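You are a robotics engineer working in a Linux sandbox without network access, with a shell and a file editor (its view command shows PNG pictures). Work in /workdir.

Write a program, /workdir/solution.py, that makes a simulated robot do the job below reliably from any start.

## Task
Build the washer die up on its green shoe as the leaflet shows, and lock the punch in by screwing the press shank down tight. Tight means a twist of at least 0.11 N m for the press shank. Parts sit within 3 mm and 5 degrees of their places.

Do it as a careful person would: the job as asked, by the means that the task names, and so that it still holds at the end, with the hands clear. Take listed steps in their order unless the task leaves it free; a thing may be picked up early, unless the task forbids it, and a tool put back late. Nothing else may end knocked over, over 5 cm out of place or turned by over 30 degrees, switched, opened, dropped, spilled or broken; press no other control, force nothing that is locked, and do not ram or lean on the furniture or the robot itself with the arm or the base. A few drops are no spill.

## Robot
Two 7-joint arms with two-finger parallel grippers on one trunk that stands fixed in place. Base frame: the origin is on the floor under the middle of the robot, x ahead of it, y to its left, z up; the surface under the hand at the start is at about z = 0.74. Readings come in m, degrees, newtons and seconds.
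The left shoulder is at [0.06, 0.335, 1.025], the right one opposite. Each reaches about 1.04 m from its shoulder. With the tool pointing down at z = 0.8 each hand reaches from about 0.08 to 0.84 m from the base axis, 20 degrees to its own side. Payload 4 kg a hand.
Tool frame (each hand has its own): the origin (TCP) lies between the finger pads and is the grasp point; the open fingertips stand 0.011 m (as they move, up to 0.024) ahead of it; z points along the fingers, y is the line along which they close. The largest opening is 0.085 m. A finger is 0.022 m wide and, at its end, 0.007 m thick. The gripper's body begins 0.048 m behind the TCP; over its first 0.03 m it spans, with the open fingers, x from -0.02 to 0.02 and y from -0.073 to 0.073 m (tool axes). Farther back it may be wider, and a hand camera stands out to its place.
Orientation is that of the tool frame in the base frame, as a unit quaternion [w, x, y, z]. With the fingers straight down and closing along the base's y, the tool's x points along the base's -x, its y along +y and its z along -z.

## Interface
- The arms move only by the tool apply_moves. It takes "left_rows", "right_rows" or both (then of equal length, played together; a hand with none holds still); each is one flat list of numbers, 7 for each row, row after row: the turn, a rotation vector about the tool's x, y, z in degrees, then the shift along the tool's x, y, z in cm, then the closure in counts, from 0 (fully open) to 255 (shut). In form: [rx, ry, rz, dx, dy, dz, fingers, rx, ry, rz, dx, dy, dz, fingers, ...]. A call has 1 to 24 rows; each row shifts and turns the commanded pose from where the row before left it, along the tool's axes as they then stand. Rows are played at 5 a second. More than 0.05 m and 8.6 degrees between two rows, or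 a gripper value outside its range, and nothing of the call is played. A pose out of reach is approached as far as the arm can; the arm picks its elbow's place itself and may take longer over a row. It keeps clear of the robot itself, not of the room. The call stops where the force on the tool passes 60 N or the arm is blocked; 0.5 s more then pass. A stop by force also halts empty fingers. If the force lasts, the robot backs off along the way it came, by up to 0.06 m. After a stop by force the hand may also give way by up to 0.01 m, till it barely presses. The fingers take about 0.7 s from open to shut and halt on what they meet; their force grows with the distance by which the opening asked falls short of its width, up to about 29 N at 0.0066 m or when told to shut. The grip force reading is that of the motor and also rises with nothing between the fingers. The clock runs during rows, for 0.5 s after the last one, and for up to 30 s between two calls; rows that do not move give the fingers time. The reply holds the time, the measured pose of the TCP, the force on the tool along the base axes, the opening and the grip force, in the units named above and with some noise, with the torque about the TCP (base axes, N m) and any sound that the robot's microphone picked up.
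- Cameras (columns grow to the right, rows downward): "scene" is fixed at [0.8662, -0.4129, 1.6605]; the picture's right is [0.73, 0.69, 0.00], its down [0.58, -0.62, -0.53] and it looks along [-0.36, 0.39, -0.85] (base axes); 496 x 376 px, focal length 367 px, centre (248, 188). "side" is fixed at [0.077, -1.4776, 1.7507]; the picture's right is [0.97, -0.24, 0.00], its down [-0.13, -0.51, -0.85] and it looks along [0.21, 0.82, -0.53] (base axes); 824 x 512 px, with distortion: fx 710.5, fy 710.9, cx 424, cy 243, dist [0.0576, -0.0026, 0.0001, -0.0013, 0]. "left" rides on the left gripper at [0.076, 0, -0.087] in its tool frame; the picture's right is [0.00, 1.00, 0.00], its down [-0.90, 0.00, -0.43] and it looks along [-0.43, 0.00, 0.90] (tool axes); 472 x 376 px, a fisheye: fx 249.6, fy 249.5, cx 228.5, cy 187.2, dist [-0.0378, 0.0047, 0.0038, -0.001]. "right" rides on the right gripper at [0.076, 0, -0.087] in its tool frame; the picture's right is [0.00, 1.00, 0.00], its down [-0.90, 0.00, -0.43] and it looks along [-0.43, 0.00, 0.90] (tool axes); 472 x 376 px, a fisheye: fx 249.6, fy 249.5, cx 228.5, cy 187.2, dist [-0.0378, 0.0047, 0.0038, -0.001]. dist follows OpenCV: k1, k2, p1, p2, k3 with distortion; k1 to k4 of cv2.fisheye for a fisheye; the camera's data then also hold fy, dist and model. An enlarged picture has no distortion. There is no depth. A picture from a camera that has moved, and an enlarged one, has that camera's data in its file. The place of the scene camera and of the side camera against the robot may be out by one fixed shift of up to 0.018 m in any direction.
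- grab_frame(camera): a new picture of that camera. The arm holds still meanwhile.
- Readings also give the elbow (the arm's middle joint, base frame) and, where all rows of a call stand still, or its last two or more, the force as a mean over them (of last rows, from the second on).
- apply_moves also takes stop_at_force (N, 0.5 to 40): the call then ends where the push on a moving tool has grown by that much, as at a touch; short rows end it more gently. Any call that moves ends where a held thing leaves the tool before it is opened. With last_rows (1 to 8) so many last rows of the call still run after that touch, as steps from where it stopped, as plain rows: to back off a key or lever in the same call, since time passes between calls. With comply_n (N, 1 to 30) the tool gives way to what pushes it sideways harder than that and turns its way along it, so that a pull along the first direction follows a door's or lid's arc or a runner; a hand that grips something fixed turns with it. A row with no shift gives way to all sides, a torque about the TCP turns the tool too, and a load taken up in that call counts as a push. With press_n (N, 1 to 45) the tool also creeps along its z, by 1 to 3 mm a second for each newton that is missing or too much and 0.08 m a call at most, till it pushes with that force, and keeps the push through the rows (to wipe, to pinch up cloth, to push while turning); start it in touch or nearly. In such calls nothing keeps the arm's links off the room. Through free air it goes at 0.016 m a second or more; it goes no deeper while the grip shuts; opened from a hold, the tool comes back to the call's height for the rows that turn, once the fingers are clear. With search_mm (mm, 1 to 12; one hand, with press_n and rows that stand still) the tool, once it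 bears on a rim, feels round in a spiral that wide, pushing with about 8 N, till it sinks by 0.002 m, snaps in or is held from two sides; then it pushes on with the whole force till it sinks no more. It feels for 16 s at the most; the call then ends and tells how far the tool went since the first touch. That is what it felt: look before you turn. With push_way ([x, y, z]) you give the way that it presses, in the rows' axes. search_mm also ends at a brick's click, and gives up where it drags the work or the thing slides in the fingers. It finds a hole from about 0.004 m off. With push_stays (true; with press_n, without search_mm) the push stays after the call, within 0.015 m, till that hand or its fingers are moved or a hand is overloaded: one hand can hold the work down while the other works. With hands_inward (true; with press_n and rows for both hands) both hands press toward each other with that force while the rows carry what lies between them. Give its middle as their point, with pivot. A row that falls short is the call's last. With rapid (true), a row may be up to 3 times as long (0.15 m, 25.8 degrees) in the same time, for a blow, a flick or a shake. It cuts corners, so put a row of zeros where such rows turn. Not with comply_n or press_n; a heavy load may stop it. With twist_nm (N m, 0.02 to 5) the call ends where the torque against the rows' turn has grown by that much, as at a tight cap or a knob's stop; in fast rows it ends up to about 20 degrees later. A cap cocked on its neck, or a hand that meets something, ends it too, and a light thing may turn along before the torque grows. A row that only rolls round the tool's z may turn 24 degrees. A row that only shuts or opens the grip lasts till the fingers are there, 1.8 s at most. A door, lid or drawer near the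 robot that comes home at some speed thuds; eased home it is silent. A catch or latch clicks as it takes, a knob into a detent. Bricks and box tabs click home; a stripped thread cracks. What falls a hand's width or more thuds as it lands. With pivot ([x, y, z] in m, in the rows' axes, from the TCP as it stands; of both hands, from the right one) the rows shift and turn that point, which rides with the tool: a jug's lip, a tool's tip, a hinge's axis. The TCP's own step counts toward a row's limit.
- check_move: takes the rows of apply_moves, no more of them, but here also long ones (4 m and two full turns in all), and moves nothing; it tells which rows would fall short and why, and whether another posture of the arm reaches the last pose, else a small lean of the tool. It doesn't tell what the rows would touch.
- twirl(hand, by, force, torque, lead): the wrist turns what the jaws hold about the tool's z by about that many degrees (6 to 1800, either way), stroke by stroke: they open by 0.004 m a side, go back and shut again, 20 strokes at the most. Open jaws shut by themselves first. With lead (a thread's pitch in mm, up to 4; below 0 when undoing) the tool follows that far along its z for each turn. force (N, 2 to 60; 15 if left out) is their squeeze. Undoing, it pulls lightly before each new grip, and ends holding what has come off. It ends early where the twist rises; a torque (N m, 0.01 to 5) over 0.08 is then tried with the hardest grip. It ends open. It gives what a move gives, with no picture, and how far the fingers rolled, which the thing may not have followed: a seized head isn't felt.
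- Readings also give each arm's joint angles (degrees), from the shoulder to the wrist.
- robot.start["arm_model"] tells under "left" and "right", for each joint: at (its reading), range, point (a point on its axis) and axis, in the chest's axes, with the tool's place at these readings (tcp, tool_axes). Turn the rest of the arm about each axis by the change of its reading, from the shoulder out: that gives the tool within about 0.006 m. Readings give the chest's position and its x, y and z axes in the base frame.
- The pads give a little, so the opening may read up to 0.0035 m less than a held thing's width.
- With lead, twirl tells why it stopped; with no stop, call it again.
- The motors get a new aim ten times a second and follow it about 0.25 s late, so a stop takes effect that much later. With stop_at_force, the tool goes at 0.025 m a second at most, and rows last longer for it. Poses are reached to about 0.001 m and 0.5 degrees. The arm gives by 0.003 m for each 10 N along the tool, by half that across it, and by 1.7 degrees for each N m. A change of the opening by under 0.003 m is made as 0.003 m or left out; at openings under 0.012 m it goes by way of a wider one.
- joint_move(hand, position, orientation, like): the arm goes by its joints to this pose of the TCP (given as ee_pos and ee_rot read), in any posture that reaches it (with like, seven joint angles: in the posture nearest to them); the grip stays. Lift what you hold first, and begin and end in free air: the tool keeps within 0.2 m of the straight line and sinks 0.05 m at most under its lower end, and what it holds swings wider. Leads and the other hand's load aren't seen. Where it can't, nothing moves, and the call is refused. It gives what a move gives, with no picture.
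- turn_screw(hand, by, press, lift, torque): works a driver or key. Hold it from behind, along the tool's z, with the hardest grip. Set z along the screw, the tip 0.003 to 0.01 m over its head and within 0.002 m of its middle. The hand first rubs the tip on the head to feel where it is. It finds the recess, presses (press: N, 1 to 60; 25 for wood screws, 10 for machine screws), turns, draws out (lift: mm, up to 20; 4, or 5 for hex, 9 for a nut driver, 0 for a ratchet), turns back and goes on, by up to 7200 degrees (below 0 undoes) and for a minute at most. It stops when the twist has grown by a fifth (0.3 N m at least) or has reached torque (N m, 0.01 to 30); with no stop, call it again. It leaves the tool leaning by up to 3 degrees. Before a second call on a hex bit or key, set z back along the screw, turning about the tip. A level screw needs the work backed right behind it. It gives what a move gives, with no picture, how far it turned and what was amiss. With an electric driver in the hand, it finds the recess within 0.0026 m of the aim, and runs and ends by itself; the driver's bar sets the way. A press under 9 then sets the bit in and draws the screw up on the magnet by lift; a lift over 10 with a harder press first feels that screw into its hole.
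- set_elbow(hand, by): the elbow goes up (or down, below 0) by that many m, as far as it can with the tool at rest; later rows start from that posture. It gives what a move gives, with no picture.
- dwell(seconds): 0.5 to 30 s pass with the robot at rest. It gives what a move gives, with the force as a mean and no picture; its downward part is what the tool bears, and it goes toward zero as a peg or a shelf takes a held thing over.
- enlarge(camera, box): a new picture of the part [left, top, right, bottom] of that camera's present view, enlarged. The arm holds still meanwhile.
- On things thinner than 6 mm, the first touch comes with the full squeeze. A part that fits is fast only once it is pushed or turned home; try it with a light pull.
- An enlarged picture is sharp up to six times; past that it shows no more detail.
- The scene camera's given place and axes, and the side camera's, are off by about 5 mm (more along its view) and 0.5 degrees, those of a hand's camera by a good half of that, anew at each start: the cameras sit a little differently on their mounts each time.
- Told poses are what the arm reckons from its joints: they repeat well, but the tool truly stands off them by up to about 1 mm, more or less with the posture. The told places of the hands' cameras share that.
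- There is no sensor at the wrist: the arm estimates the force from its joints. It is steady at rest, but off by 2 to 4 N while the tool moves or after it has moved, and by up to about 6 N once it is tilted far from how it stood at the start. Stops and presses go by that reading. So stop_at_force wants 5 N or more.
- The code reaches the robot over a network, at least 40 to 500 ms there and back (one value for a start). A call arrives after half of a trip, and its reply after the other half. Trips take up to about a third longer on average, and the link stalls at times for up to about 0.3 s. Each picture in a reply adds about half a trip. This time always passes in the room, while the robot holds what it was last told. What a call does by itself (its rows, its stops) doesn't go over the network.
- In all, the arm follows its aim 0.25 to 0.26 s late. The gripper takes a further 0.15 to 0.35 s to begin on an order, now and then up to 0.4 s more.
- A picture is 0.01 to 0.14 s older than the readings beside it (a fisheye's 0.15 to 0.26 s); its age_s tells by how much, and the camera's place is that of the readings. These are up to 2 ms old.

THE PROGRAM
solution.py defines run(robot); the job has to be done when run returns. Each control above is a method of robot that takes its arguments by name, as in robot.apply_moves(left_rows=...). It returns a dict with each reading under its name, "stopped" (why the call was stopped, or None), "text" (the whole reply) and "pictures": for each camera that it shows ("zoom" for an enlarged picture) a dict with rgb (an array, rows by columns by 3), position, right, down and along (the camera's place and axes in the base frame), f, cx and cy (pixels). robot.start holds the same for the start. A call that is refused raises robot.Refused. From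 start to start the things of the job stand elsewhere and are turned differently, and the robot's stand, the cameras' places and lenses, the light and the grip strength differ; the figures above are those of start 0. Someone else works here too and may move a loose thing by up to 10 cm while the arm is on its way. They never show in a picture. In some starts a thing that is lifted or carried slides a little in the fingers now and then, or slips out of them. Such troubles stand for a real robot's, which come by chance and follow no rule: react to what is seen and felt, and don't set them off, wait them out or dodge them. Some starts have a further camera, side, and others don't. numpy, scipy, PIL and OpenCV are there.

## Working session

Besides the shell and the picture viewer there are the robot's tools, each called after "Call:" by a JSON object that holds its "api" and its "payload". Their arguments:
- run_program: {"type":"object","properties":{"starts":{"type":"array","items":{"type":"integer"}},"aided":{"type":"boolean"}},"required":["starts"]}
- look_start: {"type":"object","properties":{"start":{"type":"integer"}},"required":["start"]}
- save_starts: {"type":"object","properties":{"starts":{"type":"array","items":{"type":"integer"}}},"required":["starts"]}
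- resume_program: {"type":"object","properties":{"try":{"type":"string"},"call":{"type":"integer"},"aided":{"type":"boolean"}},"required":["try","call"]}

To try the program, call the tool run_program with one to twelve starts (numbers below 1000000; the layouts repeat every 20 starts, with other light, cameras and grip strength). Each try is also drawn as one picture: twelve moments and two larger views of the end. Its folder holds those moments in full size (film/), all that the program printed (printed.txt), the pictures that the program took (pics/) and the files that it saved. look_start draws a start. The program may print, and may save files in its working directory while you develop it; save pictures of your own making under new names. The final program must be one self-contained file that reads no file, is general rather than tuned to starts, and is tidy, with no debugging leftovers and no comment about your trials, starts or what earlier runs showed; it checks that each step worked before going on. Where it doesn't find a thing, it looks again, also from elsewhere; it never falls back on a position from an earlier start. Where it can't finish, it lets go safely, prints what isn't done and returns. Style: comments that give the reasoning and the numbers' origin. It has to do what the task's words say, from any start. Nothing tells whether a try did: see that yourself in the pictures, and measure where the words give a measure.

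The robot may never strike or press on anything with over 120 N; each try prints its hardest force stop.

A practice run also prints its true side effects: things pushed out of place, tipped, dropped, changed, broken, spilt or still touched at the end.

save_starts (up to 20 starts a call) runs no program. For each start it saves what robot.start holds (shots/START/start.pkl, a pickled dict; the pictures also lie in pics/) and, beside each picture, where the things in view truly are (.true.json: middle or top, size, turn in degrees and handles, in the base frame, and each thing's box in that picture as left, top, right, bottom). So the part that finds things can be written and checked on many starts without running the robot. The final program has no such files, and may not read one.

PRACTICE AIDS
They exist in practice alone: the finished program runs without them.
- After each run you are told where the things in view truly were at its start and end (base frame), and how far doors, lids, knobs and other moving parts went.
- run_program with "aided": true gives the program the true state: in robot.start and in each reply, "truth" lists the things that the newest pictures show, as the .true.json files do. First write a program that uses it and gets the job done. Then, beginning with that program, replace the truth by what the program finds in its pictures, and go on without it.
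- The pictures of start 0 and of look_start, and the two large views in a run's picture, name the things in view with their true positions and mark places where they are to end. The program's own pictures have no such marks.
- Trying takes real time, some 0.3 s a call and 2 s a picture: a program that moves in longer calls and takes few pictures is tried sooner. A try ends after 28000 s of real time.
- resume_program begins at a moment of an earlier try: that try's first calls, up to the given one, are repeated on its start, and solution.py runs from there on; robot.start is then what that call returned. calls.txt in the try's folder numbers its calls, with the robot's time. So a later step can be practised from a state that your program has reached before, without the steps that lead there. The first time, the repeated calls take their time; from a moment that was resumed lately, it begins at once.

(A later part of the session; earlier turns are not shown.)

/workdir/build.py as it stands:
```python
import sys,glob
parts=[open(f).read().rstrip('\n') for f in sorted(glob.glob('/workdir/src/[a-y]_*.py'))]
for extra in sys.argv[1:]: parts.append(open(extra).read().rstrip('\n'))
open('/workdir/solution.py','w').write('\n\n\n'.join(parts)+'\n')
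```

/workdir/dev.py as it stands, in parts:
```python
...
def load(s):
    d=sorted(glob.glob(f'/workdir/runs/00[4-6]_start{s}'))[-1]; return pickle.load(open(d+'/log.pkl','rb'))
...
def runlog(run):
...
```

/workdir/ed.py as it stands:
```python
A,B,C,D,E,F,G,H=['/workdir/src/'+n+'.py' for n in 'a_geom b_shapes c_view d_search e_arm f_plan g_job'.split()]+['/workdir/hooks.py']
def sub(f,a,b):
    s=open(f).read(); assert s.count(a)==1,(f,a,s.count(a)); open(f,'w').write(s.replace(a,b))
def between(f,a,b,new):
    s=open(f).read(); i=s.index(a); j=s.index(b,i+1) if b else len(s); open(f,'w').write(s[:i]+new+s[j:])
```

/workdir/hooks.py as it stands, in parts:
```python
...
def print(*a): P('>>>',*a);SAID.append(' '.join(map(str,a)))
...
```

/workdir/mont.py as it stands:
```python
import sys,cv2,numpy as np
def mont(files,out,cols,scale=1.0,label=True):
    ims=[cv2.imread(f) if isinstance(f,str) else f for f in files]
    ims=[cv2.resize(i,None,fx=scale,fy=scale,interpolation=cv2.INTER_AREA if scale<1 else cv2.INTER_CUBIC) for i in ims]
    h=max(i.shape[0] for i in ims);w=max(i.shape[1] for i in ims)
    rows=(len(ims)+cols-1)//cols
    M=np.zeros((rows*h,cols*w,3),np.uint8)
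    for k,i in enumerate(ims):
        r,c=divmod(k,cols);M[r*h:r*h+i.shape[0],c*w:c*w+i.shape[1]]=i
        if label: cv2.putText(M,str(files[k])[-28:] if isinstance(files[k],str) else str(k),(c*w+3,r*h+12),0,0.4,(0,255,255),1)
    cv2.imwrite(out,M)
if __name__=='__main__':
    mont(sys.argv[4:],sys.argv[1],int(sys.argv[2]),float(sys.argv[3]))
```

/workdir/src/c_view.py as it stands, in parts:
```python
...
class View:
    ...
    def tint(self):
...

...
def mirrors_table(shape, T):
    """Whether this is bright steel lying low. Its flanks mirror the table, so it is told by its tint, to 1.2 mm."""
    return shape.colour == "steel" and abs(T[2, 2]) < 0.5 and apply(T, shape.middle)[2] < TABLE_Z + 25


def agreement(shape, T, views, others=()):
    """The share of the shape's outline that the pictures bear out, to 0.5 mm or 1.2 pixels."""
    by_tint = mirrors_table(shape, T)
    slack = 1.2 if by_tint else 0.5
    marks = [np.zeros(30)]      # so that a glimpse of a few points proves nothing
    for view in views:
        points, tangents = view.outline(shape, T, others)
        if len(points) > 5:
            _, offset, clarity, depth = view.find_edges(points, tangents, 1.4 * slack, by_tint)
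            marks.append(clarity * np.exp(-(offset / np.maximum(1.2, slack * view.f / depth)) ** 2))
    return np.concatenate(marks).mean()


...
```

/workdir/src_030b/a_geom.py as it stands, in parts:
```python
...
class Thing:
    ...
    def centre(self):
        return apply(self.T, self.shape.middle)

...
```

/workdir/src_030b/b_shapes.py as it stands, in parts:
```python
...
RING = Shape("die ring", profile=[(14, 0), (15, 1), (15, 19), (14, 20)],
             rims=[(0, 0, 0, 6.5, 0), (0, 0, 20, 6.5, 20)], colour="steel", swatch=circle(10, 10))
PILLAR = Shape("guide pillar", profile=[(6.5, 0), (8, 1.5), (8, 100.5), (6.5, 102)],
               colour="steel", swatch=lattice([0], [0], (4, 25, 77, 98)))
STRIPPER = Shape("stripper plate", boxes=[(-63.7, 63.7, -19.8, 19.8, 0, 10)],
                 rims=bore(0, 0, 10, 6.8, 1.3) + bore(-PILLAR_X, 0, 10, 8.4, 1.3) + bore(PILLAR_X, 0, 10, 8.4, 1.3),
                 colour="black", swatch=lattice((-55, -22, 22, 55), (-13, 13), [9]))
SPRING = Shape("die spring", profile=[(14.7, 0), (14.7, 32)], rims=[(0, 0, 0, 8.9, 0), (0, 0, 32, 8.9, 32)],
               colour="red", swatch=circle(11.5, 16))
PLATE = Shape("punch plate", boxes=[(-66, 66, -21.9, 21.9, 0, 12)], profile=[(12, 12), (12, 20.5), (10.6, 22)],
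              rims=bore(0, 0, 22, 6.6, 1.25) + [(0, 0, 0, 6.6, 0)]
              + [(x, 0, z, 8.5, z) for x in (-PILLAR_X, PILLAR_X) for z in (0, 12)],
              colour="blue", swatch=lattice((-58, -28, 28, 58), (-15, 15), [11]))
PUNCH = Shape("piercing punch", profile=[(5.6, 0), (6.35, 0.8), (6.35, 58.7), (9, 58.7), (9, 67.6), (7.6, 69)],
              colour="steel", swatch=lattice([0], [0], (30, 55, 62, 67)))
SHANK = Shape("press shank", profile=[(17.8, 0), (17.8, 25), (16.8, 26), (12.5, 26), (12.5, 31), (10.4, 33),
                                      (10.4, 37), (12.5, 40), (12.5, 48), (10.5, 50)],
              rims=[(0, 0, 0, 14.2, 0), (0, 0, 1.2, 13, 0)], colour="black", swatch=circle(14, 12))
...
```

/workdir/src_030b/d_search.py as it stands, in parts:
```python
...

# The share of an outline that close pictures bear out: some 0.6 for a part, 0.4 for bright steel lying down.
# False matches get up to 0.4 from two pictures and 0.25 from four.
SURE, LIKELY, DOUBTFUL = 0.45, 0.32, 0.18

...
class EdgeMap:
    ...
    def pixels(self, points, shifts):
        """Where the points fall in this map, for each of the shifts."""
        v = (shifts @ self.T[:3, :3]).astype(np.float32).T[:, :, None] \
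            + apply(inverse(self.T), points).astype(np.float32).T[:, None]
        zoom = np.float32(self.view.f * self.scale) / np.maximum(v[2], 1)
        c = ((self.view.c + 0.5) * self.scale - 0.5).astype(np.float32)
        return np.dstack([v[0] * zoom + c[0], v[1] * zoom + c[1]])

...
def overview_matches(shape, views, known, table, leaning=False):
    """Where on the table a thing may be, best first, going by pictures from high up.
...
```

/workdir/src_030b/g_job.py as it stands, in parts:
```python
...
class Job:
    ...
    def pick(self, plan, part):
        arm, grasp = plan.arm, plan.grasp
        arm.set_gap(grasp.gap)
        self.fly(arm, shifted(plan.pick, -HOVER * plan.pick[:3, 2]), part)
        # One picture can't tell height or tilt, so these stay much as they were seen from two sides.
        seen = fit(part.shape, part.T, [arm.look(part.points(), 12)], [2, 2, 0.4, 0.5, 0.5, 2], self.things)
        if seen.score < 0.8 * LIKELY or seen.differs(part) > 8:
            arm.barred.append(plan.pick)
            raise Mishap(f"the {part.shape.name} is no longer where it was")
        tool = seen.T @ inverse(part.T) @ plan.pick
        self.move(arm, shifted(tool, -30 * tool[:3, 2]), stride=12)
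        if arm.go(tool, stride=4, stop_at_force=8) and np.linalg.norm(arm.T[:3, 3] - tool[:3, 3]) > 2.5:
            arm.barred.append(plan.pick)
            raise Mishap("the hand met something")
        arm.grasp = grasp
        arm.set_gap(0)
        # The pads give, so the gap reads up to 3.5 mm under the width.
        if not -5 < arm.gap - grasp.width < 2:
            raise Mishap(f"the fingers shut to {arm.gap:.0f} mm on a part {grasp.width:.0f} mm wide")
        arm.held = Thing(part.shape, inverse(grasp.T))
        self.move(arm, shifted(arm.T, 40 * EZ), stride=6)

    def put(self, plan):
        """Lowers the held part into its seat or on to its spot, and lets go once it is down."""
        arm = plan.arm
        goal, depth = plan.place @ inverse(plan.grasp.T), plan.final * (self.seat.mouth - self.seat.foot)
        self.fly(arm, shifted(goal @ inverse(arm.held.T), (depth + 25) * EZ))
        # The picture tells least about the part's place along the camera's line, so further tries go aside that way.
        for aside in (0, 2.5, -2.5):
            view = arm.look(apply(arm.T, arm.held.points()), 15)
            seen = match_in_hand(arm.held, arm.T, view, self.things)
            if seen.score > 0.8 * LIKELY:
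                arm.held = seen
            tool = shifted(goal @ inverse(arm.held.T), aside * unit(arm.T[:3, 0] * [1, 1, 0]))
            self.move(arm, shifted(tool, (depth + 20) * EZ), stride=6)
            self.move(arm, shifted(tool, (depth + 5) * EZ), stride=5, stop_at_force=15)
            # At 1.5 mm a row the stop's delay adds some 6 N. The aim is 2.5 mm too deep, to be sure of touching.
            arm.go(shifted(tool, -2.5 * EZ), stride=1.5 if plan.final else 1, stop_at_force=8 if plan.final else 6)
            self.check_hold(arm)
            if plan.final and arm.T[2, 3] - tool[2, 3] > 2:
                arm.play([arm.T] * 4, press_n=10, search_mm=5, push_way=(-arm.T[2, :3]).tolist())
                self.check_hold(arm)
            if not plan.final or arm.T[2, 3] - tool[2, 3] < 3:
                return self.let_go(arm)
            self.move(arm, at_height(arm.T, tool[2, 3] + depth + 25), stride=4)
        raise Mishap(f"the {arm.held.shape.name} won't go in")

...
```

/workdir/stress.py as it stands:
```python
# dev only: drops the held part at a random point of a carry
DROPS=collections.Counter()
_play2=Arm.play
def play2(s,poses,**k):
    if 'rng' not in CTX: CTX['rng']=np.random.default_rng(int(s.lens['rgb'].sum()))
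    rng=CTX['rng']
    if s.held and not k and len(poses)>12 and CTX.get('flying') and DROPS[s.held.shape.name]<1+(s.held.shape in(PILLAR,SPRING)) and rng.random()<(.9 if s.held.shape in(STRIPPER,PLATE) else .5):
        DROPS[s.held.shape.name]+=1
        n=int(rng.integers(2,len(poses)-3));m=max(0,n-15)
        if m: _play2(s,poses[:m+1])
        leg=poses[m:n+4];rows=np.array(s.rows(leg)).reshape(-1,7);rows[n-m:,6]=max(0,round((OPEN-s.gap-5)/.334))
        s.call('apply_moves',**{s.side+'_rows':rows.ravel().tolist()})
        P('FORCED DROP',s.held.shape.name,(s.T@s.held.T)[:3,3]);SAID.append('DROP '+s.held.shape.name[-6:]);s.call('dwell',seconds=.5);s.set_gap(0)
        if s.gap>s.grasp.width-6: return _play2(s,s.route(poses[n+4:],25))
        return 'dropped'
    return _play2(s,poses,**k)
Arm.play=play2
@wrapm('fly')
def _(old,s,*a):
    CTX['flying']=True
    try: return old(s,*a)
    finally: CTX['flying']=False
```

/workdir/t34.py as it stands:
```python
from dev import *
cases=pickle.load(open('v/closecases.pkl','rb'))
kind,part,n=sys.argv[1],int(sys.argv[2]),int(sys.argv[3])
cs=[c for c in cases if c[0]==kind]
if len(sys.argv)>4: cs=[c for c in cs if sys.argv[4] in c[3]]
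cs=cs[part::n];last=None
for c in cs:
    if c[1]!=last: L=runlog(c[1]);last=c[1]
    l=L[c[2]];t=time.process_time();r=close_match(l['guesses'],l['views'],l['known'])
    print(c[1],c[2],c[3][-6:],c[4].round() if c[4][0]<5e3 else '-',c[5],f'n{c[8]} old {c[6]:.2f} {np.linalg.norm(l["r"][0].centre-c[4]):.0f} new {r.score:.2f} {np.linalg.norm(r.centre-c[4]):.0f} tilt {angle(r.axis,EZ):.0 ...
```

```bash
cd /workdir && export OMP_NUM_THREADS=1; (timeout 1500 python3 t34.py empty 0 1 pillar > v/a.txt 2>&1 &) ; timeout 570 python3 t34.py empty 1 2 punch > v/b.txt 2>&1; cat v/a.txt v/b.txt
```

```text
023_start40 21 pillar [488. 162. 748.] 90 n2 old 0.15 122 new 0.30 121 tilt 33 13s
023_start40 23 pillar [488. 162. 748.] 90 n2 old 0.53 194 new 0.33 210 tilt 42 26s
023_start40 24 pillar [488. 162. 748.] 90 n2 old 0.55 194 new 0.30 215 tilt 54 28s
023_start40 25 pillar [488. 162. 748.] 90 n2 old 0.58 194 new 0.29 221 tilt 58 27s
023_start40 26 pillar [488. 162. 748.] 90 n2 old 0.60 194 new 0.30 216 tilt 58 27s
023_start40 27 pillar [488. 162. 748.] 90 n2 old 0.60 194 new 0.16 183 tilt 96 25s
023_start40 28 pillar [488. 162. 748.] 90 n2 old 0.60 194 new 0.25 179 tilt 92 28s
023_start40 29 pillar [488. 162. 748.] 90 n2 old 0.59 194 new 0.25 176 tilt 91 28s
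023_start40 30 pillar [488. 162. 748.] 90 n2 old 0.59 194 new 0.24 180 tilt 94 27s
023_start40 31 pillar [488. 162. 748.] 90 n2 old 0.60 194 new 0.23 179 tilt 92 26s
023_start40 32 pillar [488. 162. 748.] 90 n2 old 0.59 194 new 0.16 186 tilt 93 25s
023_start42 22 pillar [641.  24. 748.] 90 n2 old 0.18 140 new 0.24 173 tilt 37 17s
023_start42 23 pillar [641.  24. 748.] 90 n4 old 0.11 140 new 0.15 153 tilt 89 31s
023_start42 25 pillar [641.  24. 748.] 90 n4 old 0.08 118 new 0.23 130 tilt 91 28s
024_start0 20 pillar [497.  85. 748.] 90 n2 old 0.14 92 new 0.27 67 tilt 70 18s
026_start50 29 pillar [520. 127. 748.] 90 n4 old 0.10 125 new 0.17 135 tilt 77 27s
021_start17 33  punch [209. 197.   8.] 87 n4 old 0.14 759 new 0.20 759 tilt 87 12s
021_start17 36  punch [209. 197.   8.] 87 n2 old 0.11 931 new 0.20 950 tilt 26 16s
021_start17 39  punch [209. 197.   8.] 87 n2 old 0.11 929 new 0.19 926 tilt 143 18s
021_start17 41  punch [209. 197.   8.] 87 n4 old 0.19 862 new 0.19 862 tilt 90 28s
021_start17 43  punch [209. 197.   8.] 87 n2 old 0.16 842 new 0.19 886 tilt 80 16s
021_start17 46  punch [209. 197.   8.] 87 n4 old 0.07 930 new 0.13 897 tilt 83 28s
021_start17 48  punch [209. 197.   8.] 87 n4 old 0.18 855 new 0.21 858 tilt 84 29s
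021_start17 50  punch [209. 197.   8.] 87 n2 old 0.10 897 new 0.15 882 tilt 53 16s
021_start17 52  punch [209. 197.   8.] 87 n2 old 0.25 1284 new 0.27 1284 tilt 88 7s
021_start17 54  punch [209. 197.   8.] 87 n4 old 0.22 1285 new 0.28 1278 tilt 87 16s
021_start17 56  punch [209. 197.   8.] 87 n2 old 0.24 1287 new 0.25 1280 tilt 94 11s
021_start17 58  punch [209. 197.   8.] 87 n4 old 0.22 1279 new 0.26 1278 tilt 92 13s
021_start17 61  punch [209. 197.   8.] 87 n2 old 0.11 928 new 0.13 927 tilt 84 16s
021_start17 63  punch [209. 197.   8.] 87 n2 old 0.26 854 new 0.29 854 tilt 87 16s
021_start17 65  punch [209. 197.   8.] 87 n4 old 0.17 853 new 0.20 853 tilt 87 28s
021_start17 67  punch [209. 197.   8.] 87 n2 old 0.26 1279 new 0.27 1278 tilt 86 8s
021_start17 69  punch [209. 197.   8.] 87 n4 old 0.21 1279 new 0.28 1278 tilt 88 12s
021_start17 71  punch [209. 197.   8.] 87 n4 old 0.14 1044 new 0.24 1046 tilt 87 11s
026_start49 55  plate [ 413. -135.  768.] 11 n2 old 0.00 117 new 0.00 117 tilt 11 14s
026_start49 61  plate [ 407. -133.  767.] 11 n2 old 0.00 116 new 0.09 107 tilt 60 13s
026_start50 10  punch [578. -45. 774.] 0 n4 old 0.15 331 new 0.19 318 tilt 87 14s
026_start51 58  plate [270.  18. 751.] 0 n4 old 0.12 165 new 0.03 165 tilt 169 38s
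030_start65 79  punch [769. -25. 748.] 87 n2 old 0.17 336 new 0.29 323 tilt 44 20s
```

```bash
cd /workdir && export OMP_NUM_THREADS=1; python3 - <<'EOF'
import pickle
cases=pickle.load(open('v/closecases.pkl','rb'))
for c in cases:
    if c[0]=='ok' and c[8]>2 and c[6]<0.42 and not (c[3] in('guide pillar','piercing punch') and 60<c[5]<120): print(c[1:4],c[4].round(),c[5],round(c[6],2))
print()
for c in cases:
    if c[0]=='far': print(c[1:4],c[4].round(),c[5],round(c[6],2),round(c[7]),c[8])
EOF
cat v/a.txt | tail -n +17; cat > t39.py <<'EOF'
from dev import *
for run,k in (('030_start49',2),('030_start64',-1),('026_start49',-1)):
    L=runlog(run);S=[l for l in L if l['tag']=='survey'];l=S[k]
    for sh in (PILLAR,PLATE,SPRING,PUNCH,STRIPPER,SHANK,RING)[:2 if k<0 else 7]:
      for lean in (False,True):
        t=time.process_time();m=overview_matches(sh,l['views'],l['known'],(269,900,-546,650),lean)
        print(run,sh.name,lean,*[f'{x.centre.round()} {x.score:.2f}' for x in m[:4]],f'{time.process_time()-t:.0f}s',flush=True)
EOF
python3 t39.py
```

```text
('023_start43', 9, 'press shank') [ 523. -266.  758.] 103 0.38
('026_start50', 59, 'die spring') [370. -46. 755.] 90 0.36

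('021_start13', 26, 'die spring') [513. 115. 756.] 0 0.0 81 2
('021_start15', 42, 'press shank') [ 644. -424.  765.] 0 0.11 57 2
('023_start40', 11, 'die ring') [367. 112. 750.] 0 0.03 78 2
('023_start41', 26, 'stripper plate') [ 512. -165.  768.] 0 0.24 56 2
('023_start42', 17, 'guide pillar') [641.  24. 748.] 90 0.16 57 2
('023_start42', 24, 'guide pillar') [641.  24. 748.] 90 0.21 82 2
('023_start43', 37, 'stripper plate') [ 348. -112.  745.] 0 0.12 58 2
('023_start44', 34, 'die spring') [687. 152. 756.] 0 0.0 63 2
('023_start44', 42, 'die spring') [668.  10. 755.] 90 0.0 74 2
('023_start44', 70, 'press shank') [ 668. -336.  765.] 180 0.0 58 2
('026_start46', 18, 'die ring') [720. 493. 750.] 0 0.05 74 2
('026_start48', 62, 'press shank') [ 597. -245.  878.] 40 0.0 66 2
('026_start49', 19, 'guide pillar') [404. -70. 748.] 90 0.19 76 2
('026_start49', 20, 'guide pillar') [404. -70. 748.] 90 0.17 60 4
('026_start49', 68, 'punch plate') [601. 506. 751.] 0 0.21 61 2
('026_start50', 48, 'stripper plate') [ 464. -123.  745.] 0 0.33 70 2
('029_start55', 28, 'die spring') [681. 292. 756.] 0 0.19 57 2
('029_start57', 37, 'piercing punch') [ 597. -261.  748.] 87 0.21 73 4
('029_start63', 29, 'die spring') [529.  55. 756.] 0 0.0 71 2
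('030_start64', 38, 'die spring') [699.   1. 756.] 0 0.0 60 2
('030_start65', 60, 'die spring') [309. 238. 755.] 90 0.0 63 2
('030_start66', 16, 'die ring') [622. 474. 750.] 0 0.0 76 2
('030_start67', 20, 'guide pillar') [467. 118. 748.] 90 0.16 78 2
('030_start67', 25, 'guide pillar') [ 618. -154.  748.] 90 0.42 63 2
('030_start68', 22, 'guide pillar') [656.  92. 748.] 90 0.38 66 2
('030_start68', 49, 'punch plate') [392.  79. 775.] 21 0.24 88 2
('030_start68', 55, 'piercing punch') [545. -55. 748.] 87 0.24 65 2
('030_start68', 56, 'piercing punch') [545. -55. 748.] 87 0.13 82 4
026_start51 32 pillar [526. -17. 748.] 90 n2 old 0.31 11 new 0.18 109 tilt 51 11s
030_start49 guide pillar False [515. 315. 804.] 0.35 [525. 227. 802.] 0.27 [370. 240. 761.] 0.24 [476.  86. 766.] 0.21 4s
030_start49 guide pillar True [465.  89. 772.] 0.38 [458. 132. 784.] 0.25 [473. 111. 781.] 0.22 [362. 275. 760.] 0.13 15s
030_start49 punch plate False [ 381. -196.  775.] 0.25 [ 343. -151.  775.] 0.24 2s
030_start49 punch plate True [ 385. -189.  805.] 0.30 10s
030_start49 die spring False 0s
030_start49 die spring True 0s
030_start49 piercing punch False [ 467. -159.  789.] 0.28 [469. 113. 747.] 0.26 [827. -70. 747.] 0.24 [ 471. -240.  763.] 0.22 6s
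030_start49 piercing punch True [462. 114. 768.] 0.43 [ 482. -242.  766.] 0.29 23s
030_start49 stripper plate False [ 269. -311.  768.] 0.07 [ 716. -245.  768.] 0.04 5s
030_start49 stripper plate True [ 362. -196.  755.] 0.46 [675.  54. 766.] 0.33 [676.  74. 766.] 0.31 [563. 138. 895.] 0.27 22s
030_start49 press shank False [447.  99. 757.] 0.25 [444.  53. 784.] 0.24 [470.  78. 773.] 0.19 [459. 117. 756.] 0.18 4s
030_start49 press shank True [448. 111. 755.] 0.21 [470.  89. 763.] 0.18 [806. -87. 764.] 0.17 [472. 117. 763.] 0.14 10s
030_start49 die ring False [479. 110. 755.] 0.26 [351. 235. 754.] 0.25 [459. 121. 755.] 0.24 [365. 267. 769.] 0.21 4s
030_start49 die ring True [ 480. -225.  761.] 0.35 [464. 103. 758.] 0.30 [ 478. -255.  755.] 0.28 [484. 125. 756.] 0.25 7s
030_start64 guide pillar False [508. 142. 798.] 0.41 [326. 197. 791.] 0.38 [326. 222. 790.] 0.34 [495. 230. 804.] 0.33 5s
030_start64 guide pillar True [326. 198. 781.] 0.39 [310. -78. 783.] 0.35 [326. 171. 780.] 0.35 [325. 222. 780.] 0.34 18s
030_start64 punch plate False 1s
030_start64 punch plate True [525. -15. 844.] 0.34 [525. -55. 874.] 0.20 9s
026_start49 guide pillar False [515. 315. 804.] 0.36 [526. 227. 801.] 0.28 [367. 268. 758.] 0.28 [ 378. -123.  749.] 0.25 4s
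026_start49 guide pillar True [ 438. -142.  769.] 0.35 [ 371. -162.  779.] 0.31 [ 480. -237.  779.] 0.27 [ 330. -222.  763.] 0.25 14s
026_start49 punch plate False [ 408. -132.  770.] 0.45 2s
026_start49 punch plate True [ 409. -135.  765.] 0.55 10s
```

```bash
cd /workdir && cat > /tmp/e1.py <<'EOF'
from ed import *
sub(D,"""# The share of an outline that close pictures bear out: some 0.6 for a part, 0.4 for bright steel lying down.
# False matches get up to 0.4 from two pictures and 0.25 from four.
SURE, LIKELY, DOUBTFUL = 0.45, 0.32, 0.18""","""# The share of an outline that close pictures bear out: some 0.6 for a part, 0.45 for bright steel lying down.
# Stray edges can make up 0.4 in two pictures, but under 0.3 in four.
SURE, LIKELY, DOUBTFUL = 0.45, 0.34, 0.18""")
sub(G,"if seen.score < 0.8 * LIKELY or","if seen.score < 0.75 * LIKELY or")
sub(G,"if seen.score > 0.8 * LIKELY:","if seen.score > 0.75 * LIKELY:")
sub(C,'''"""The share of the shape's outline that the pictures bear out, to 0.5 mm or 1.2 pixels."""''','''"""The share of the shape's outline that the pictures bear out, to 0.5 mm (by tint, 1.2 mm) or 1.2 pixels."""''')
sub(C,"so it is told by its tint, to 1.2 mm.","so its edges are sought in the tint.")
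sub('/workdir/stress.py',"if s.held and not k and","if CTX.get('truth') and s.held and not k and")
EOF
PYTHONPATH=. python3 /tmp/e1.py; awk 'length>120 {print FILENAME": "FNR}' src/*.py; sed -n 1,125p src/c_view.py; pkill -f t34.py; python3 build.py; python3 -c "import solution; print('ok')"
```

```text
# ---------------------------------------------------------------- pictures and pose fitting

class View:
    """An enlarged (pinhole) picture. screens are the fingers, which hide part of it.

    mount and offset are the errors of its camera and of its arm; all of an arm's pictures share them.
    """

    def __init__(self, picture, mount, offset, screens=()):
        self.rgb, self.mount, self.offset, self.screens = picture["rgb"], mount, offset, list(screens)
        axes = np.array([picture["right"], picture["down"], picture["along"]]).T
        self.told = pose(Rotation.from_matrix(axes).as_matrix(), 1000 * np.array(picture["position"]))
        # The centre is given in pixel-corner coordinates, arrays count from pixel middles.
        self.f, self.c = picture["f"], np.array([picture["cx"], picture["cy"]]) - 0.5

    def smooth(self):
        return cv2.GaussianBlur(self.rgb.astype(np.float32), (0, 0), 1.0)

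    def tint(self):
        """Blue over red, scaled to about the levels of the picture itself. Glints and shadows hardly show in it."""
        return 250 * np.log((self.smooth[..., 2] + 12) / (self.smooth[..., 0] + 12))

    @property
    def T(self):
        return shifted(self.told, self.offset) @ nudged(np.eye(4), self.mount)

    def project(self, points):
        """Pixels and depths of points of the base frame."""
        v = apply(inverse(self.T), points)
        depth = np.maximum(v[..., 2], 1.0)
        return v[..., :2] / depth[..., None] * self.f + self.c, depth

    def on_table(self, pixels):
        """Where the rays through these pixels meet the table's plane: x and y."""
        camera = self.T
        rays = ((pixels - self.c) / self.f) @ camera[:3, :2].T + camera[:3, 2]
        return camera[:2, 3] + rays[..., :2] * (TABLE_Z - camera[2, 3]) / np.minimum(rays[..., 2:], -1e-3)

    def inside(self, pixels, margin=2):
        return ((pixels > margin) & (pixels < np.array(self.rgb.shape[1::-1]) - 1 - margin)).all(-1)

    def sample(self, pixels, by_tint=False):
        at = np.asarray(pixels, np.float32)
        grid = at.reshape(at.shape[0], -1, 2)
        return cv2.remap(self.tint if by_tint else self.smooth, grid, None, cv2.INTER_LINEAR,
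                         borderMode=cv2.BORDER_REPLICATE).reshape(*at.shape[:-1], -1)

    def shows(self, points, others=()):
        """Which points are in the picture and not behind the fingers or other things."""
        good = self.inside(self.project(points)[0])
        eye = self.T[:3, 3]
        for thing, margin in [(t, 1.0) for t in self.screens] + [(t, -0.7) for t in others]:
            good &= ~thing.hides(eye, points, margin)
        return good

    def outline(self, shape, T, others=()):
        points, tangents = shape.outline(apply(inverse(T), self.T[:3, 3]))
        points, tangents = apply(T, points), tangents @ T[:3, :3].T
        good = self.shows(points, others)
        return points[good], tangents[good]

    def find_edges(self, points, tangents, reach, by_tint):
        """Looks across each outline point, reach mm either way, for the nearest clear edge.

        Gives the pixel normals, the offsets along them in pixels, the clarity (0 to 1) and the depths.
        """
        at, depth = self.project(points)
        along = unit(self.project(points + 0.1 * tangents)[0] - at)
        normal = along[:, ::-1] * [1, -1]
        span = max(1.6, reach * self.f / depth.mean())
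        steps = np.arange(-np.ceil(span) - 2, np.ceil(span) + 3)
        line = at[:, None] + steps[:, None] * normal[:, None]
        left, mid, right = (self.sample(line + s * along[:, None], by_tint) for s in (-1.5, 0, 1.5))
        mean = (left + mid + right) / 3
        across = ((mean[:, 2:] - mean[:, :-2]) ** 2).mean(2) / 4
        askew = ((right - left)[:, 1:-1] ** 2).mean(2) / 9
        slope = np.sqrt(np.maximum(across - 2 * askew, 0))
        before, here, after = slope[:, :-2], slope[:, 1:-1], slope[:, 2:]
        # Grain and the table's mottle make slopes of up to about 2 levels a pixel.
        clarity = here ** 2 / (here ** 2 + 2.5 ** 2) * ((here >= before) & (here > after))
        best = np.argmax(clarity * np.exp(-(steps[2:-2] / span) ** 2), 1)
        k = np.arange(len(at)), best
        bend = np.minimum(before[k] - 2 * here[k] + after[k], -1e-6)
        offset = steps[2:-2][best] + np.clip((before[k] - after[k]) / (2 * bend), -0.5, 0.5)
        return normal, offset, clarity[k], depth


def mirrors_table(shape, T):
    """Whether this is bright steel lying low. Its flanks mirror the table, so its edges are sought in the tint."""
    return shape.colour == "steel" and abs(T[2, 2]) < 0.5 and apply(T, shape.middle)[2] < TABLE_Z + 25


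def agreement(shape, T, views, others=()):
    """The share of the shape's outline that the pictures bear out, to 0.5 mm (by tint, 1.2 mm) or 1.2 pixels."""
    by_tint = mirrors_table(shape, T)
    slack = 1.2 if by_tint else 0.5
    marks = [np.zeros(30)]      # so that a glimpse of a few points proves nothing
    for view in views:
        points, tangents = view.outline(shape, T, others)
        if len(points) > 5:
            _, offset, clarity, depth = view.find_edges(points, tangents, 1.4 * slack, by_tint)
            marks.append(clarity * np.exp(-(offset / np.maximum(1.2, slack * view.f / depth)) ** 2))
    return np.concatenate(marks).mean()


def fit(shape, T, views, sigma, others=(), reaches=(3, 2, 1.4, 1, 0.7, 0.5), axes=np.eye(3), mount_sigma=None):
    """Moves the pose T till the shape's outline lies on the pictures' edges.

    sigma says how far T may be out: mm along and degrees about the three axes. With
    mount_sigma the camera's error is solved for as well (all views of one camera then).
    """
    to_middle = pose(p=shape.middle)
    T, moved, by_tint = T @ to_middle, np.zeros(6), mirrors_table(shape, T)
    spread = np.r_[sigma, mount_sigma or [1e-6] * 6] * np.tile([1, 1, 1] + [np.pi / 180] * 3, 2)
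    frame = block_diag(axes, axes, np.eye(6))
    for reach in np.repeat(reaches, 2):
        H = frame @ np.diag(spread ** -2.0) @ frame.T
        g = -H @ np.r_[moved, np.zeros(6) if mount_sigma is None else views[0].mount]
        for view in views:
            points, tangents = view.outline(shape, T @ inverse(to_middle), others)
            if len(points) < 6:
                continue
            normal, offset, clarity, depth = view.find_edges(points, tangents, max(reach, 1.7 * by_tint), by_tint)
ok
```

Call:
{"api": "run_program", "payload": {"starts": [100,101,102,103,104,105,106,107,108,109]}}

```text
start 100: the program ran to its end; ended at 1014 s after 458 calls; force stops 0; side effects: none; picture: runs/031_start100/film.png
truly, at the start (base frame, m): guide pillar middle [0.662, 0.232, 0.801], turned -123.0 degrees; die spring middle [0.603, -0.044, 0.756], turned 11.0 degrees; guide pillar middle [0.614, 0.158, 0.801], turned -123.0 degrees; die spring middle [0.657, 0.063, 0.756], turned -88.0 degrees; die ring middle [0.392, 0.186, 0.75], turned 41.0 degrees; stripper plate middle [0.423, -0.229, 0.768], turned -100.0 degrees; punch plate middle [0.494, -0.241, 0.774], turned -100.0 degrees; piercing punch middle [0.685, -0.264, 0.774], turned -111.0 degrees; press shank middle [0.595, -0.416, 0.758], turned -109.0 degrees; plate holder middle [0.494, -0.241, 0.762], turned -100.0 degrees; pillar holder middle [0.583, 0.231, 0.76], turned -123.0 degrees
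truly, at the end (base frame, m): guide pillar middle [0.526, -0.004, 0.796], turned -141.0 degrees; die spring middle [0.524, -0.096, 0.803], turned -17.0 degrees; guide pillar middle [0.524, -0.096, 0.796], turned -135.0 degrees; die spring middle [0.526, -0.005, 0.803], turned -52.0 degrees; die ring middle [0.525, -0.05, 0.767], turned 141.0 degrees; stripper plate middle [0.525, -0.05, 0.782], turned -91.0 degrees; punch plate middle [0.525, -0.05, 0.83], turned -92.0 degrees; piercing punch middle [0.525, -0.05, 0.818], turned -82.0 degrees; press shank middle [0.525, -0.05, 0.856], turned 53.0 degrees; plate holder middle [0.494, -0.241, 0.762], turned -100.0 degrees; pillar holder middle [0.583, 0.231, 0.76], turned -123.0 degrees
The washer die is built up and its press shank is tight.

start 101: the program ran to its end; ended at 1065 s after 464 calls; force stops 0; side effects: none; picture: runs/031_start101/film.png
truly, at the start (base frame, m): guide pillar middle [0.705, 0.317, 0.801], turned -92.0 degrees; die spring middle [0.396, 0.194, 0.756], turned -88.0 degrees; guide pillar middle [0.701, 0.229, 0.801], turned -92.0 degrees; die spring middle [0.445, 0.174, 0.756], turned -115.0 degrees; die ring middle [0.599, 0.394, 0.75], turned 100.0 degrees; stripper plate middle [0.507, -0.181, 0.768], turned -88.0 degrees; punch plate middle [0.579, -0.179, 0.774], turned -88.0 degrees; piercing punch middle [0.66, 0.011, 0.774], turned 117.0 degrees; press shank middle [0.727, -0.24, 0.758], turned -91.0 degrees; plate holder middle [0.579, -0.179, 0.762], turned -88.0 degrees; pillar holder middle [0.637, 0.276, 0.76], turned -92.0 degrees
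truly, at the end (base frame, m): guide pillar middle [0.575, 0.096, 0.796], turned 149.0 degrees; die spring middle [0.575, 0.096, 0.803], turned 55.0 degrees; guide pillar middle [0.575, 0.004, 0.796], turned -140.0 degrees; die spring middle [0.575, 0.004, 0.803], turned 156.0 degrees; die ring middle [0.575, 0.05, 0.767], turned 45.0 degrees; stripper plate middle [0.575, 0.05, 0.782], turned -89.0 degrees; punch plate middle [0.575, 0.05, 0.83], turned -90.0 degrees; piercing punch middle [0.575, 0.05, 0.818], turned 17.0 degrees; press shank middle [0.575, 0.05, 0.856], turned 17.0 degrees; pillar holder middle [0.637, 0.276, 0.76], turned -92.0 degrees
The washer die is built up and its press shank is tight.

start 102: the program ran to its end; ended at 1307 s after 597 calls; force stops 0; side effects: none; picture: runs/031_start102/film.png
truly, at the start (base frame, m): guide pillar middle [0.664, 0.187, 0.801], turned -111.0 degrees; die spring middle [0.434, 0.199, 0.756], turned 133.0 degrees; guide pillar middle [0.633, 0.105, 0.801], turned -111.0 degrees; die spring middle [0.546, 0.167, 0.77], turned 107.0 degrees; die ring middle [0.608, 0.042, 0.75], turned 152.0 degrees; stripper plate middle [0.432, -0.34, 0.768], turned -81.0 degrees; punch plate middle [0.503, -0.329, 0.774], turned -81.0 degrees; piercing punch middle [0.652, -0.246, 0.774], turned -127.0 degrees; press shank middle [0.738, -0.335, 0.758], turned 22.0 degrees; plate holder middle [0.503, -0.329, 0.762], turned -81.0 degrees; pillar holder middle [0.586, 0.169, 0.76], turned -111.0 degrees
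truly, at the end (base frame, m): guide pillar middle [0.575, -0.054, 0.796], turned -67.0 degrees; die spring middle [0.575, -0.054, 0.803], turned 142.0 degrees; guide pillar middle [0.575, -0.146, 0.796], turned -180.0 degrees; die spring middle [0.575, -0.145, 0.803], turned -160.0 degrees; die ring middle [0.575, -0.1, 0.767], turned 159.0 degrees; stripper plate middle [0.575, -0.1, 0.782], turned -90.0 degrees; punch plate middle [0.575, -0.1, 0.83], turned -91.0 degrees; piercing punch middle [0.575, -0.1, 0.818], turned 179.0 degrees; press shank middle [0.575, -0.1, 0.856], turned -171.0 degrees; plate holder middle [0.503, -0.329, 0.762], turned -81.0 degrees; red t-shirt middle [0.604, 0.776, 0.781], its own corners (two of the hem, then the upper outer ends) [[0.469, 0.82, 0.742], [0.605, 0.794, 0.741], [0.519, 0.7, 0.743], [0.535, 0.855, 0.741]], the middle of its top edge [0.744, 0.767, 0.749], 13% lying open
Trying again: the part slipped out of the fingers.
Trying again: the part slipped out of the fingers.
Trying again: the fingers shut to 0 mm on a part 44 mm wide.
Trying again: the part slipped out of the fingers.
The washer die is built up and its press shank is tight.

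start 103: the program ran to its end; ended at 1117 s after 471 calls; force stops 0; side effects: none; picture: runs/031_start103/film.png
truly, at the start (base frame, m): guide pillar middle [0.449, 0.233, 0.801], turned -77.0 degrees; die spring middle [0.324, -0.004, 0.756], turned 116.0 degrees; guide pillar middle [0.468, 0.147, 0.801], turned -77.0 degrees; die spring middle [0.517, 0.126, 0.756], turned -173.0 degrees; die ring middle [0.564, 0.277, 0.75], turned 53.0 degrees; stripper plate middle [0.307, -0.251, 0.768], turned -109.0 degrees; punch plate middle [0.375, -0.275, 0.774], turned -109.0 degrees; piercing punch middle [0.565, -0.149, 0.774], turned 90.0 degrees; press shank middle [0.523, -0.266, 0.758], turned -14.0 degrees; pillar holder middle [0.394, 0.175, 0.76], turned -77.0 degrees; plate holder middle [0.375, -0.275, 0.762], turned -109.0 degrees; washer die leaflet middle [0.716, 0.156, 0.873], turned -88.0 degrees
truly, at the end (base frame, m): guide pillar middle [0.424, -0.004, 0.796], turned -147.0 degrees; die spring middle [0.426, -0.096, 0.803], turned -59.0 degrees; guide pillar middle [0.425, -0.096, 0.796], turned -169.0 degrees; die spring middle [0.425, -0.003, 0.803], turned -86.0 degrees; die ring middle [0.425, -0.05, 0.767], turned -157.0 degrees; stripper plate middle [0.425, -0.049, 0.782], turned -89.0 degrees; punch plate middle [0.425, -0.049, 0.83], turned -89.0 degrees; piercing punch middle [0.425, -0.049, 0.818], turned 99.0 degrees; press shank middle [0.425, -0.049, 0.856], turned -139.0 degrees; plate holder middle [0.375, -0.275, 0.762], turned -109.0 degrees; pillar holder middle [0.394, 0.175, 0.76], turned -77.0 degrees
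Trying again: the arm fell short.
The washer die is built up and its press shank is tight.

start 104: the program ran to its end; ended at 1322 s after 566 calls; force stops 0; side effects: none; picture: runs/031_start104/film.png
truly, at the start (base frame, m): guide pillar middle [0.494, 0.229, 0.801], turned -82.0 degrees; die spring middle [0.686, 0.215, 0.756], turned 115.0 degrees; guide pillar middle [0.507, 0.142, 0.801], turned -82.0 degrees; die spring middle [0.644, -0.026, 0.756], turned -73.0 degrees; die ring middle [0.343, 0.083, 0.75], turned 159.0 degrees; stripper plate middle [0.45, -0.244, 0.768], turned -85.0 degrees; punch plate middle [0.522, -0.238, 0.774], turned -85.0 degrees; piercing punch middle [0.639, -0.102, 0.774], turned -101.0 degrees; press shank middle [0.659, -0.264, 0.765], turned 13.0 degrees; pillar holder middle [0.435, 0.176, 0.76], turned -82.0 degrees; plate holder middle [0.522, -0.238, 0.762], turned -85.0 degrees; washer die leaflet middle [0.863, 0.173, 0.873], turned -91.0 degrees
truly, at the end (base frame, m): guide pillar middle [0.525, 0.046, 0.796], turned -112.0 degrees; die spring middle [0.525, 0.047, 0.803], turned 124.0 degrees; guide pillar middle [0.525, -0.046, 0.796], turned -112.0 degrees; die spring middle [0.525, -0.046, 0.803], turned -17.0 degrees; die ring middle [0.525, 0.0, 0.767], turned -156.0 degrees; stripper plate middle [0.525, 0.0, 0.782], turned -90.0 degrees; punch plate middle [0.525, 0.0, 0.83], turned -91.0 degrees; piercing punch middle [0.525, 0.0, 0.818], turned 167.0 degrees; press shank middle [0.525, 0.0, 0.856], turned 135.0 degrees; plate holder middle [0.522, -0.238, 0.762], turned -85.0 degrees; pillar holder middle [0.435, 0.176, 0.76], turned -82.0 degrees
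Trying again: the part slipped out of the fingers.
Trying again: the part slipped out of the fingers.
The washer die is built up and its press shank is tight.

start 105: the program ran to its end; ended at 972 s after 459 calls; force stops 0; side effects: none; picture: runs/031_start105/film.png
truly, at the start (base frame, m): guide pillar middle [0.563, 0.227, 0.801], turned -98.0 degrees; die spring middle [0.278, 0.252, 0.756], turned 53.0 degrees; guide pillar middle [0.55, 0.139, 0.801], turned -98.0 degrees; die spring middle [0.541, -0.044, 0.756], turned -16.0 degrees; die ring middle [0.53, 0.305, 0.75], turned -8.0 degrees; stripper plate middle [0.301, -0.244, 0.768], turned -84.0 degrees; punch plate middle [0.372, -0.236, 0.774], turned -84.0 degrees; piercing punch middle [0.599, -0.25, 0.774], turned -115.0 degrees; press shank middle [0.542, -0.381, 0.758], turned -64.0 degrees; pillar holder middle [0.491, 0.193, 0.76], turned -98.0 degrees; washer die leaflet middle [0.763, 0.278, 0.873], turned -95.0 degrees; plate holder middle [0.372, -0.236, 0.762], turned -84.0 degrees
truly, at the end (base frame, m): guide pillar middle [0.425, 0.046, 0.796], turned 91.0 degrees; die spring middle [0.425, 0.046, 0.803], turned -71.0 degrees; guide pillar middle [0.425, -0.046, 0.796], turned 91.0 degrees; die spring middle [0.425, -0.045, 0.803], turned 22.0 degrees; die ring middle [0.425, 0.0, 0.767], turned 111.0 degrees; stripper plate middle [0.425, 0.0, 0.782], turned -90.0 degrees; punch plate middle [0.425, 0.0, 0.83], turned -91.0 degrees; piercing punch middle [0.425, 0.0, 0.818], turned -83.0 degrees; press shank middle [0.425, 0.0, 0.856], turned 9.0 degrees; plate holder middle [0.372, -0.236, 0.762], turned -84.0 degrees; pillar holder middle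 [0.491, 0.193, 0.76], turned -98.0 degrees; washer die leaflet middle [0.763, 0.278, 0.873], turned -95.0 degrees
The washer die is built up and its press shank is tight.

start 106: the program ran to its end; ended at 1078 s after 471 calls; force stops 0; side effects: none; picture: runs/031_start106/film.png
truly, at the start (base frame, m): guide pillar middle [0.554, 0.36, 0.801], turned -84.0 degrees; die spring middle [0.675, 0.075, 0.756], turned -79.0 degrees; guide pillar middle [0.563, 0.272, 0.801], turned -84.0 degrees; die spring middle [0.63, -0.044, 0.756], turned -56.0 degrees; die ring middle [0.643, 0.4, 0.75], turned -137.0 degrees; stripper plate middle [0.484, -0.228, 0.768], turned -84.0 degrees; punch plate middle [0.556, -0.22, 0.774], turned -84.0 degrees; piercing punch middle [0.685, -0.086, 0.774], turned -46.0 degrees; press shank middle [0.688, -0.356, 0.758], turned 179.0 degrees; pillar holder middle [0.493, 0.309, 0.76], turned -84.0 degrees; plate holder middle [0.556, -0.22, 0.762], turned -84.0 degrees
truly, at the end (base frame, m): guide pillar middle [0.575, 0.096, 0.796], turned -112.0 degrees; die spring middle [0.575, 0.097, 0.803], turned -133.0 degrees; guide pillar middle [0.575, 0.004, 0.796], turned 159.0 degrees; die spring middle [0.575, 0.004, 0.803], turned 44.0 degrees; die ring middle [0.575, 0.05, 0.767], turned 150.0 degrees; stripper plate middle [0.575, 0.05, 0.782], turned -90.0 degrees; punch plate middle [0.575, 0.05, 0.83], turned -91.0 degrees; piercing punch middle [0.575, 0.05, 0.818], turned -107.0 degrees; press shank middle [0.575, 0.05, 0.856], turned 43.0 degrees; pillar holder middle [0.493, 0.309, 0.76], turned -84.0 degrees; plate holder middle [0.556, -0.22, 0.762], turned -84.0 degrees
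The washer die is built up and its press shank is tight.

start 107: the program ran to its end; ended at 1041 s after 470 calls; force stops 0; side effects: none; picture: runs/031_start107/film.png
truly, at the start (base frame, m): guide pillar middle [0.525, 0.265, 0.801], turned -83.0 degrees; die spring middle [0.486, 0.343, 0.756], turned -12.0 degrees; guide pillar middle [0.536, 0.178, 0.801], turned -83.0 degrees; die spring middle [0.27, 0.272, 0.756], turned -124.0 degrees; die ring middle [0.36, -0.002, 0.75], turned -62.0 degrees; stripper plate middle [0.278, -0.225, 0.768], turned -88.0 degrees; punch plate middle [0.35, -0.222, 0.774], turned -88.0 degrees; piercing punch middle [0.698, -0.16, 0.774], turned -13.0 degrees; press shank middle [0.462, -0.354, 0.758], turned -166.0 degrees; pillar holder middle [0.465, 0.213, 0.76], turned -83.0 degrees; plate holder middle [0.35, -0.222, 0.762], turned -88.0 degrees; washer die leaflet middle [0.749, 0.313, 0.873], turned -104.0 degrees
truly, at the end (base frame, m): guide pillar middle [0.425, 0.046, 0.796], turned -112.0 degrees; die spring middle [0.425, 0.046, 0.803], turned 24.0 degrees; guide pillar middle [0.424, -0.046, 0.796], turned -112.0 degrees; die spring middle [0.424, -0.046, 0.803], turned -101.0 degrees; die ring middle [0.425, 0.0, 0.767], turned 51.0 degrees; stripper plate middle [0.425, 0.0, 0.782], turned -90.0 degrees; punch plate middle [0.425, 0.0, 0.83], turned -92.0 degrees; piercing punch middle [0.425, 0.0, 0.818], turned -163.0 degrees; press shank middle [0.425, 0.0, 0.856], turned -153.0 degrees; pillar holder middle [0.465, 0.213, 0.76], turned -83.0 degrees; washer die leaflet middle [0.749, 0.313, 0.873], turned -104.0 degrees; plate holder middle [0.35, -0.222, 0.762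], turned -88.0 degrees
The washer die is built up and its press shank is tight.

start 108: the program ran to its end; ended at 1072 s after 468 calls; force stops 0; side effects: none; picture: runs/031_start108/film.png
truly, at the start (base frame, m): guide pillar middle [0.478, 0.383, 0.801], turned -76.0 degrees; die spring middle [0.39, 0.073, 0.756], turned 119.0 degrees; guide pillar middle [0.498, 0.297, 0.801], turned -76.0 degrees; die spring middle [0.359, 0.128, 0.756], turned 13.0 degrees; die ring middle [0.424, 0.189, 0.75], turned 66.0 degrees; stripper plate middle [0.373, -0.278, 0.768], turned -55.0 degrees; punch plate middle [0.432, -0.237, 0.774], turned -55.0 degrees; piercing punch middle [0.498, -0.089, 0.774], turned -39.0 degrees; press shank middle [0.609, -0.251, 0.758], turned 112.0 degrees; plate holder middle [0.432, -0.237, 0.762], turned -55.0 degrees; pillar holder middle [0.424, 0.324, 0.76], turned -76.0 degrees; washer die leaflet middle [0.77, 0.352, 0.873], turned -84.0 degrees
truly, at the end (base frame, m): guide pillar middle [0.476, 0.096, 0.796], turned -45.0 degrees; die spring middle [0.475, 0.003, 0.803], turned -77.0 degrees; guide pillar middle [0.475, 0.004, 0.796], turned 13.0 degrees; die spring middle [0.476, 0.096, 0.803], turned -115.0 degrees; die ring middle [0.475, 0.051, 0.767], turned -137.0 degrees; stripper plate middle [0.475, 0.05, 0.782], turned -90.0 degrees; punch plate middle [0.475, 0.05, 0.83], turned 89.0 degrees; piercing punch middle [0.475, 0.051, 0.818], turned 22.0 degrees; press shank middle [0.475, 0.05, 0.856], turned 83.0 degrees; pillar holder middle [0.424, 0.324, 0.76], turned -76.0 degrees; plate holder middle [0.432, -0.237, 0.762], turned -55.0 degrees; washer die leaflet middle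 [0.77, 0.352, 0.873], turned -84.0 degrees
The washer die is built up and its press shank is tight.

start 109: the program ran to its end; ended at 1393 s after 599 calls; force stops 0; side effects: none; picture: runs/031_start109/film.png
truly, at the start (base frame, m): guide pillar middle [0.514, 0.315, 0.801], turned -83.0 degrees; die spring middle [0.619, 0.015, 0.756], turned 155.0 degrees; guide pillar middle [0.525, 0.228, 0.801], turned -83.0 degrees; die spring middle [0.384, -0.044, 0.756], turned -81.0 degrees; die ring middle [0.45, 0.178, 0.75], turned -179.0 degrees; stripper plate middle [0.313, -0.195, 0.768], turned -91.0 degrees; punch plate middle [0.385, -0.196, 0.774], turned -91.0 degrees; piercing punch middle [0.598, -0.154, 0.774], turned 174.0 degrees; press shank middle [0.63, -0.27, 0.758], turned -46.0 degrees; plate holder middle [0.385, -0.196, 0.762], turned -91.0 degrees; pillar holder middle [0.454, 0.263, 0.76], turned -83.0 degrees; washer die leaflet middle [0.773, 0.14, 0.873], turned -94.0 degrees
truly, at the end (base frame, m): guide pillar middle [0.475, 0.046, 0.796], turned 123.0 degrees; die spring middle [0.474, 0.046, 0.803], turned -133.0 degrees; guide pillar middle [0.476, -0.046, 0.796], turned -162.0 degrees; die spring middle [0.476, -0.045, 0.803], turned -12.0 degrees; die ring middle [0.475, 0.0, 0.767], turned -151.0 degrees; stripper plate middle [0.475, 0.0, 0.782], turned -89.0 degrees; punch plate middle [0.475, 0.001, 0.83], turned -89.0 degrees; piercing punch middle [0.475, 0.0, 0.818], turned 6.0 degrees; press shank middle [0.475, 0.001, 0.856], turned 29.0 degrees; pillar holder middle [0.454, 0.263, 0.76], turned -83.0 degrees; plate holder middle [0.385, -0.196, 0.762], turned -91.0 degrees
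Trying again: the part slipped out of the fingers.
Trying again: the guide pillar is no longer where it was.
Trying again: the part slipped out of the fingers.
The washer die is built up and its press shank is tight.
```

```bash
cd /workdir && ls runs/031_start102 runs/031_start102/film && python3 build.py && cp solution.py /tmp/sol_031.py && md5sum solution.py && for s in 100 101 102 103 104 105 106 107 108 109; do echo "== $s"; grep -i "twirl" runs/031_start$s/calls.txt | cut -c1-260; done
```

```text
runs/031_start102:
calls.txt
film
film.png
pics
printed.txt
solution.py

runs/031_start102/film:
00_0s.png
01_40s.png
02_77s.png
03_103s.png
04_207s.png
05_313s.png
06_432s.png
07_596s.png
08_817s.png
09_959s.png
10_1120s.png
11_1307s.png
d36a25ab9047bdd58f9cfca41c8c562d  solution.py
== 100
430 899.8 s twirl
447 993.5 s twirl
== 101
437 949.6 s twirl
453 1045.9 s twirl
== 102
568 1200.2 s twirl
585 1282.4 s twirl
== 103
443 996.9 s twirl
460 1097.5 s twirl
== 104
539 1200.5 s twirl
555 1302.7 s twirl
== 105
430 857.9 s twirl
448 953.4 s twirl
== 106
444 965.6 s twirl
460 1058.7 s twirl
== 107
441 922.5 s twirl
458 1014.7 s twirl
== 108
439 964.4 s twirl
457 1053.2 s twirl
== 109
571 1273.1 s twirl
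588 1374.5 s twirl
```

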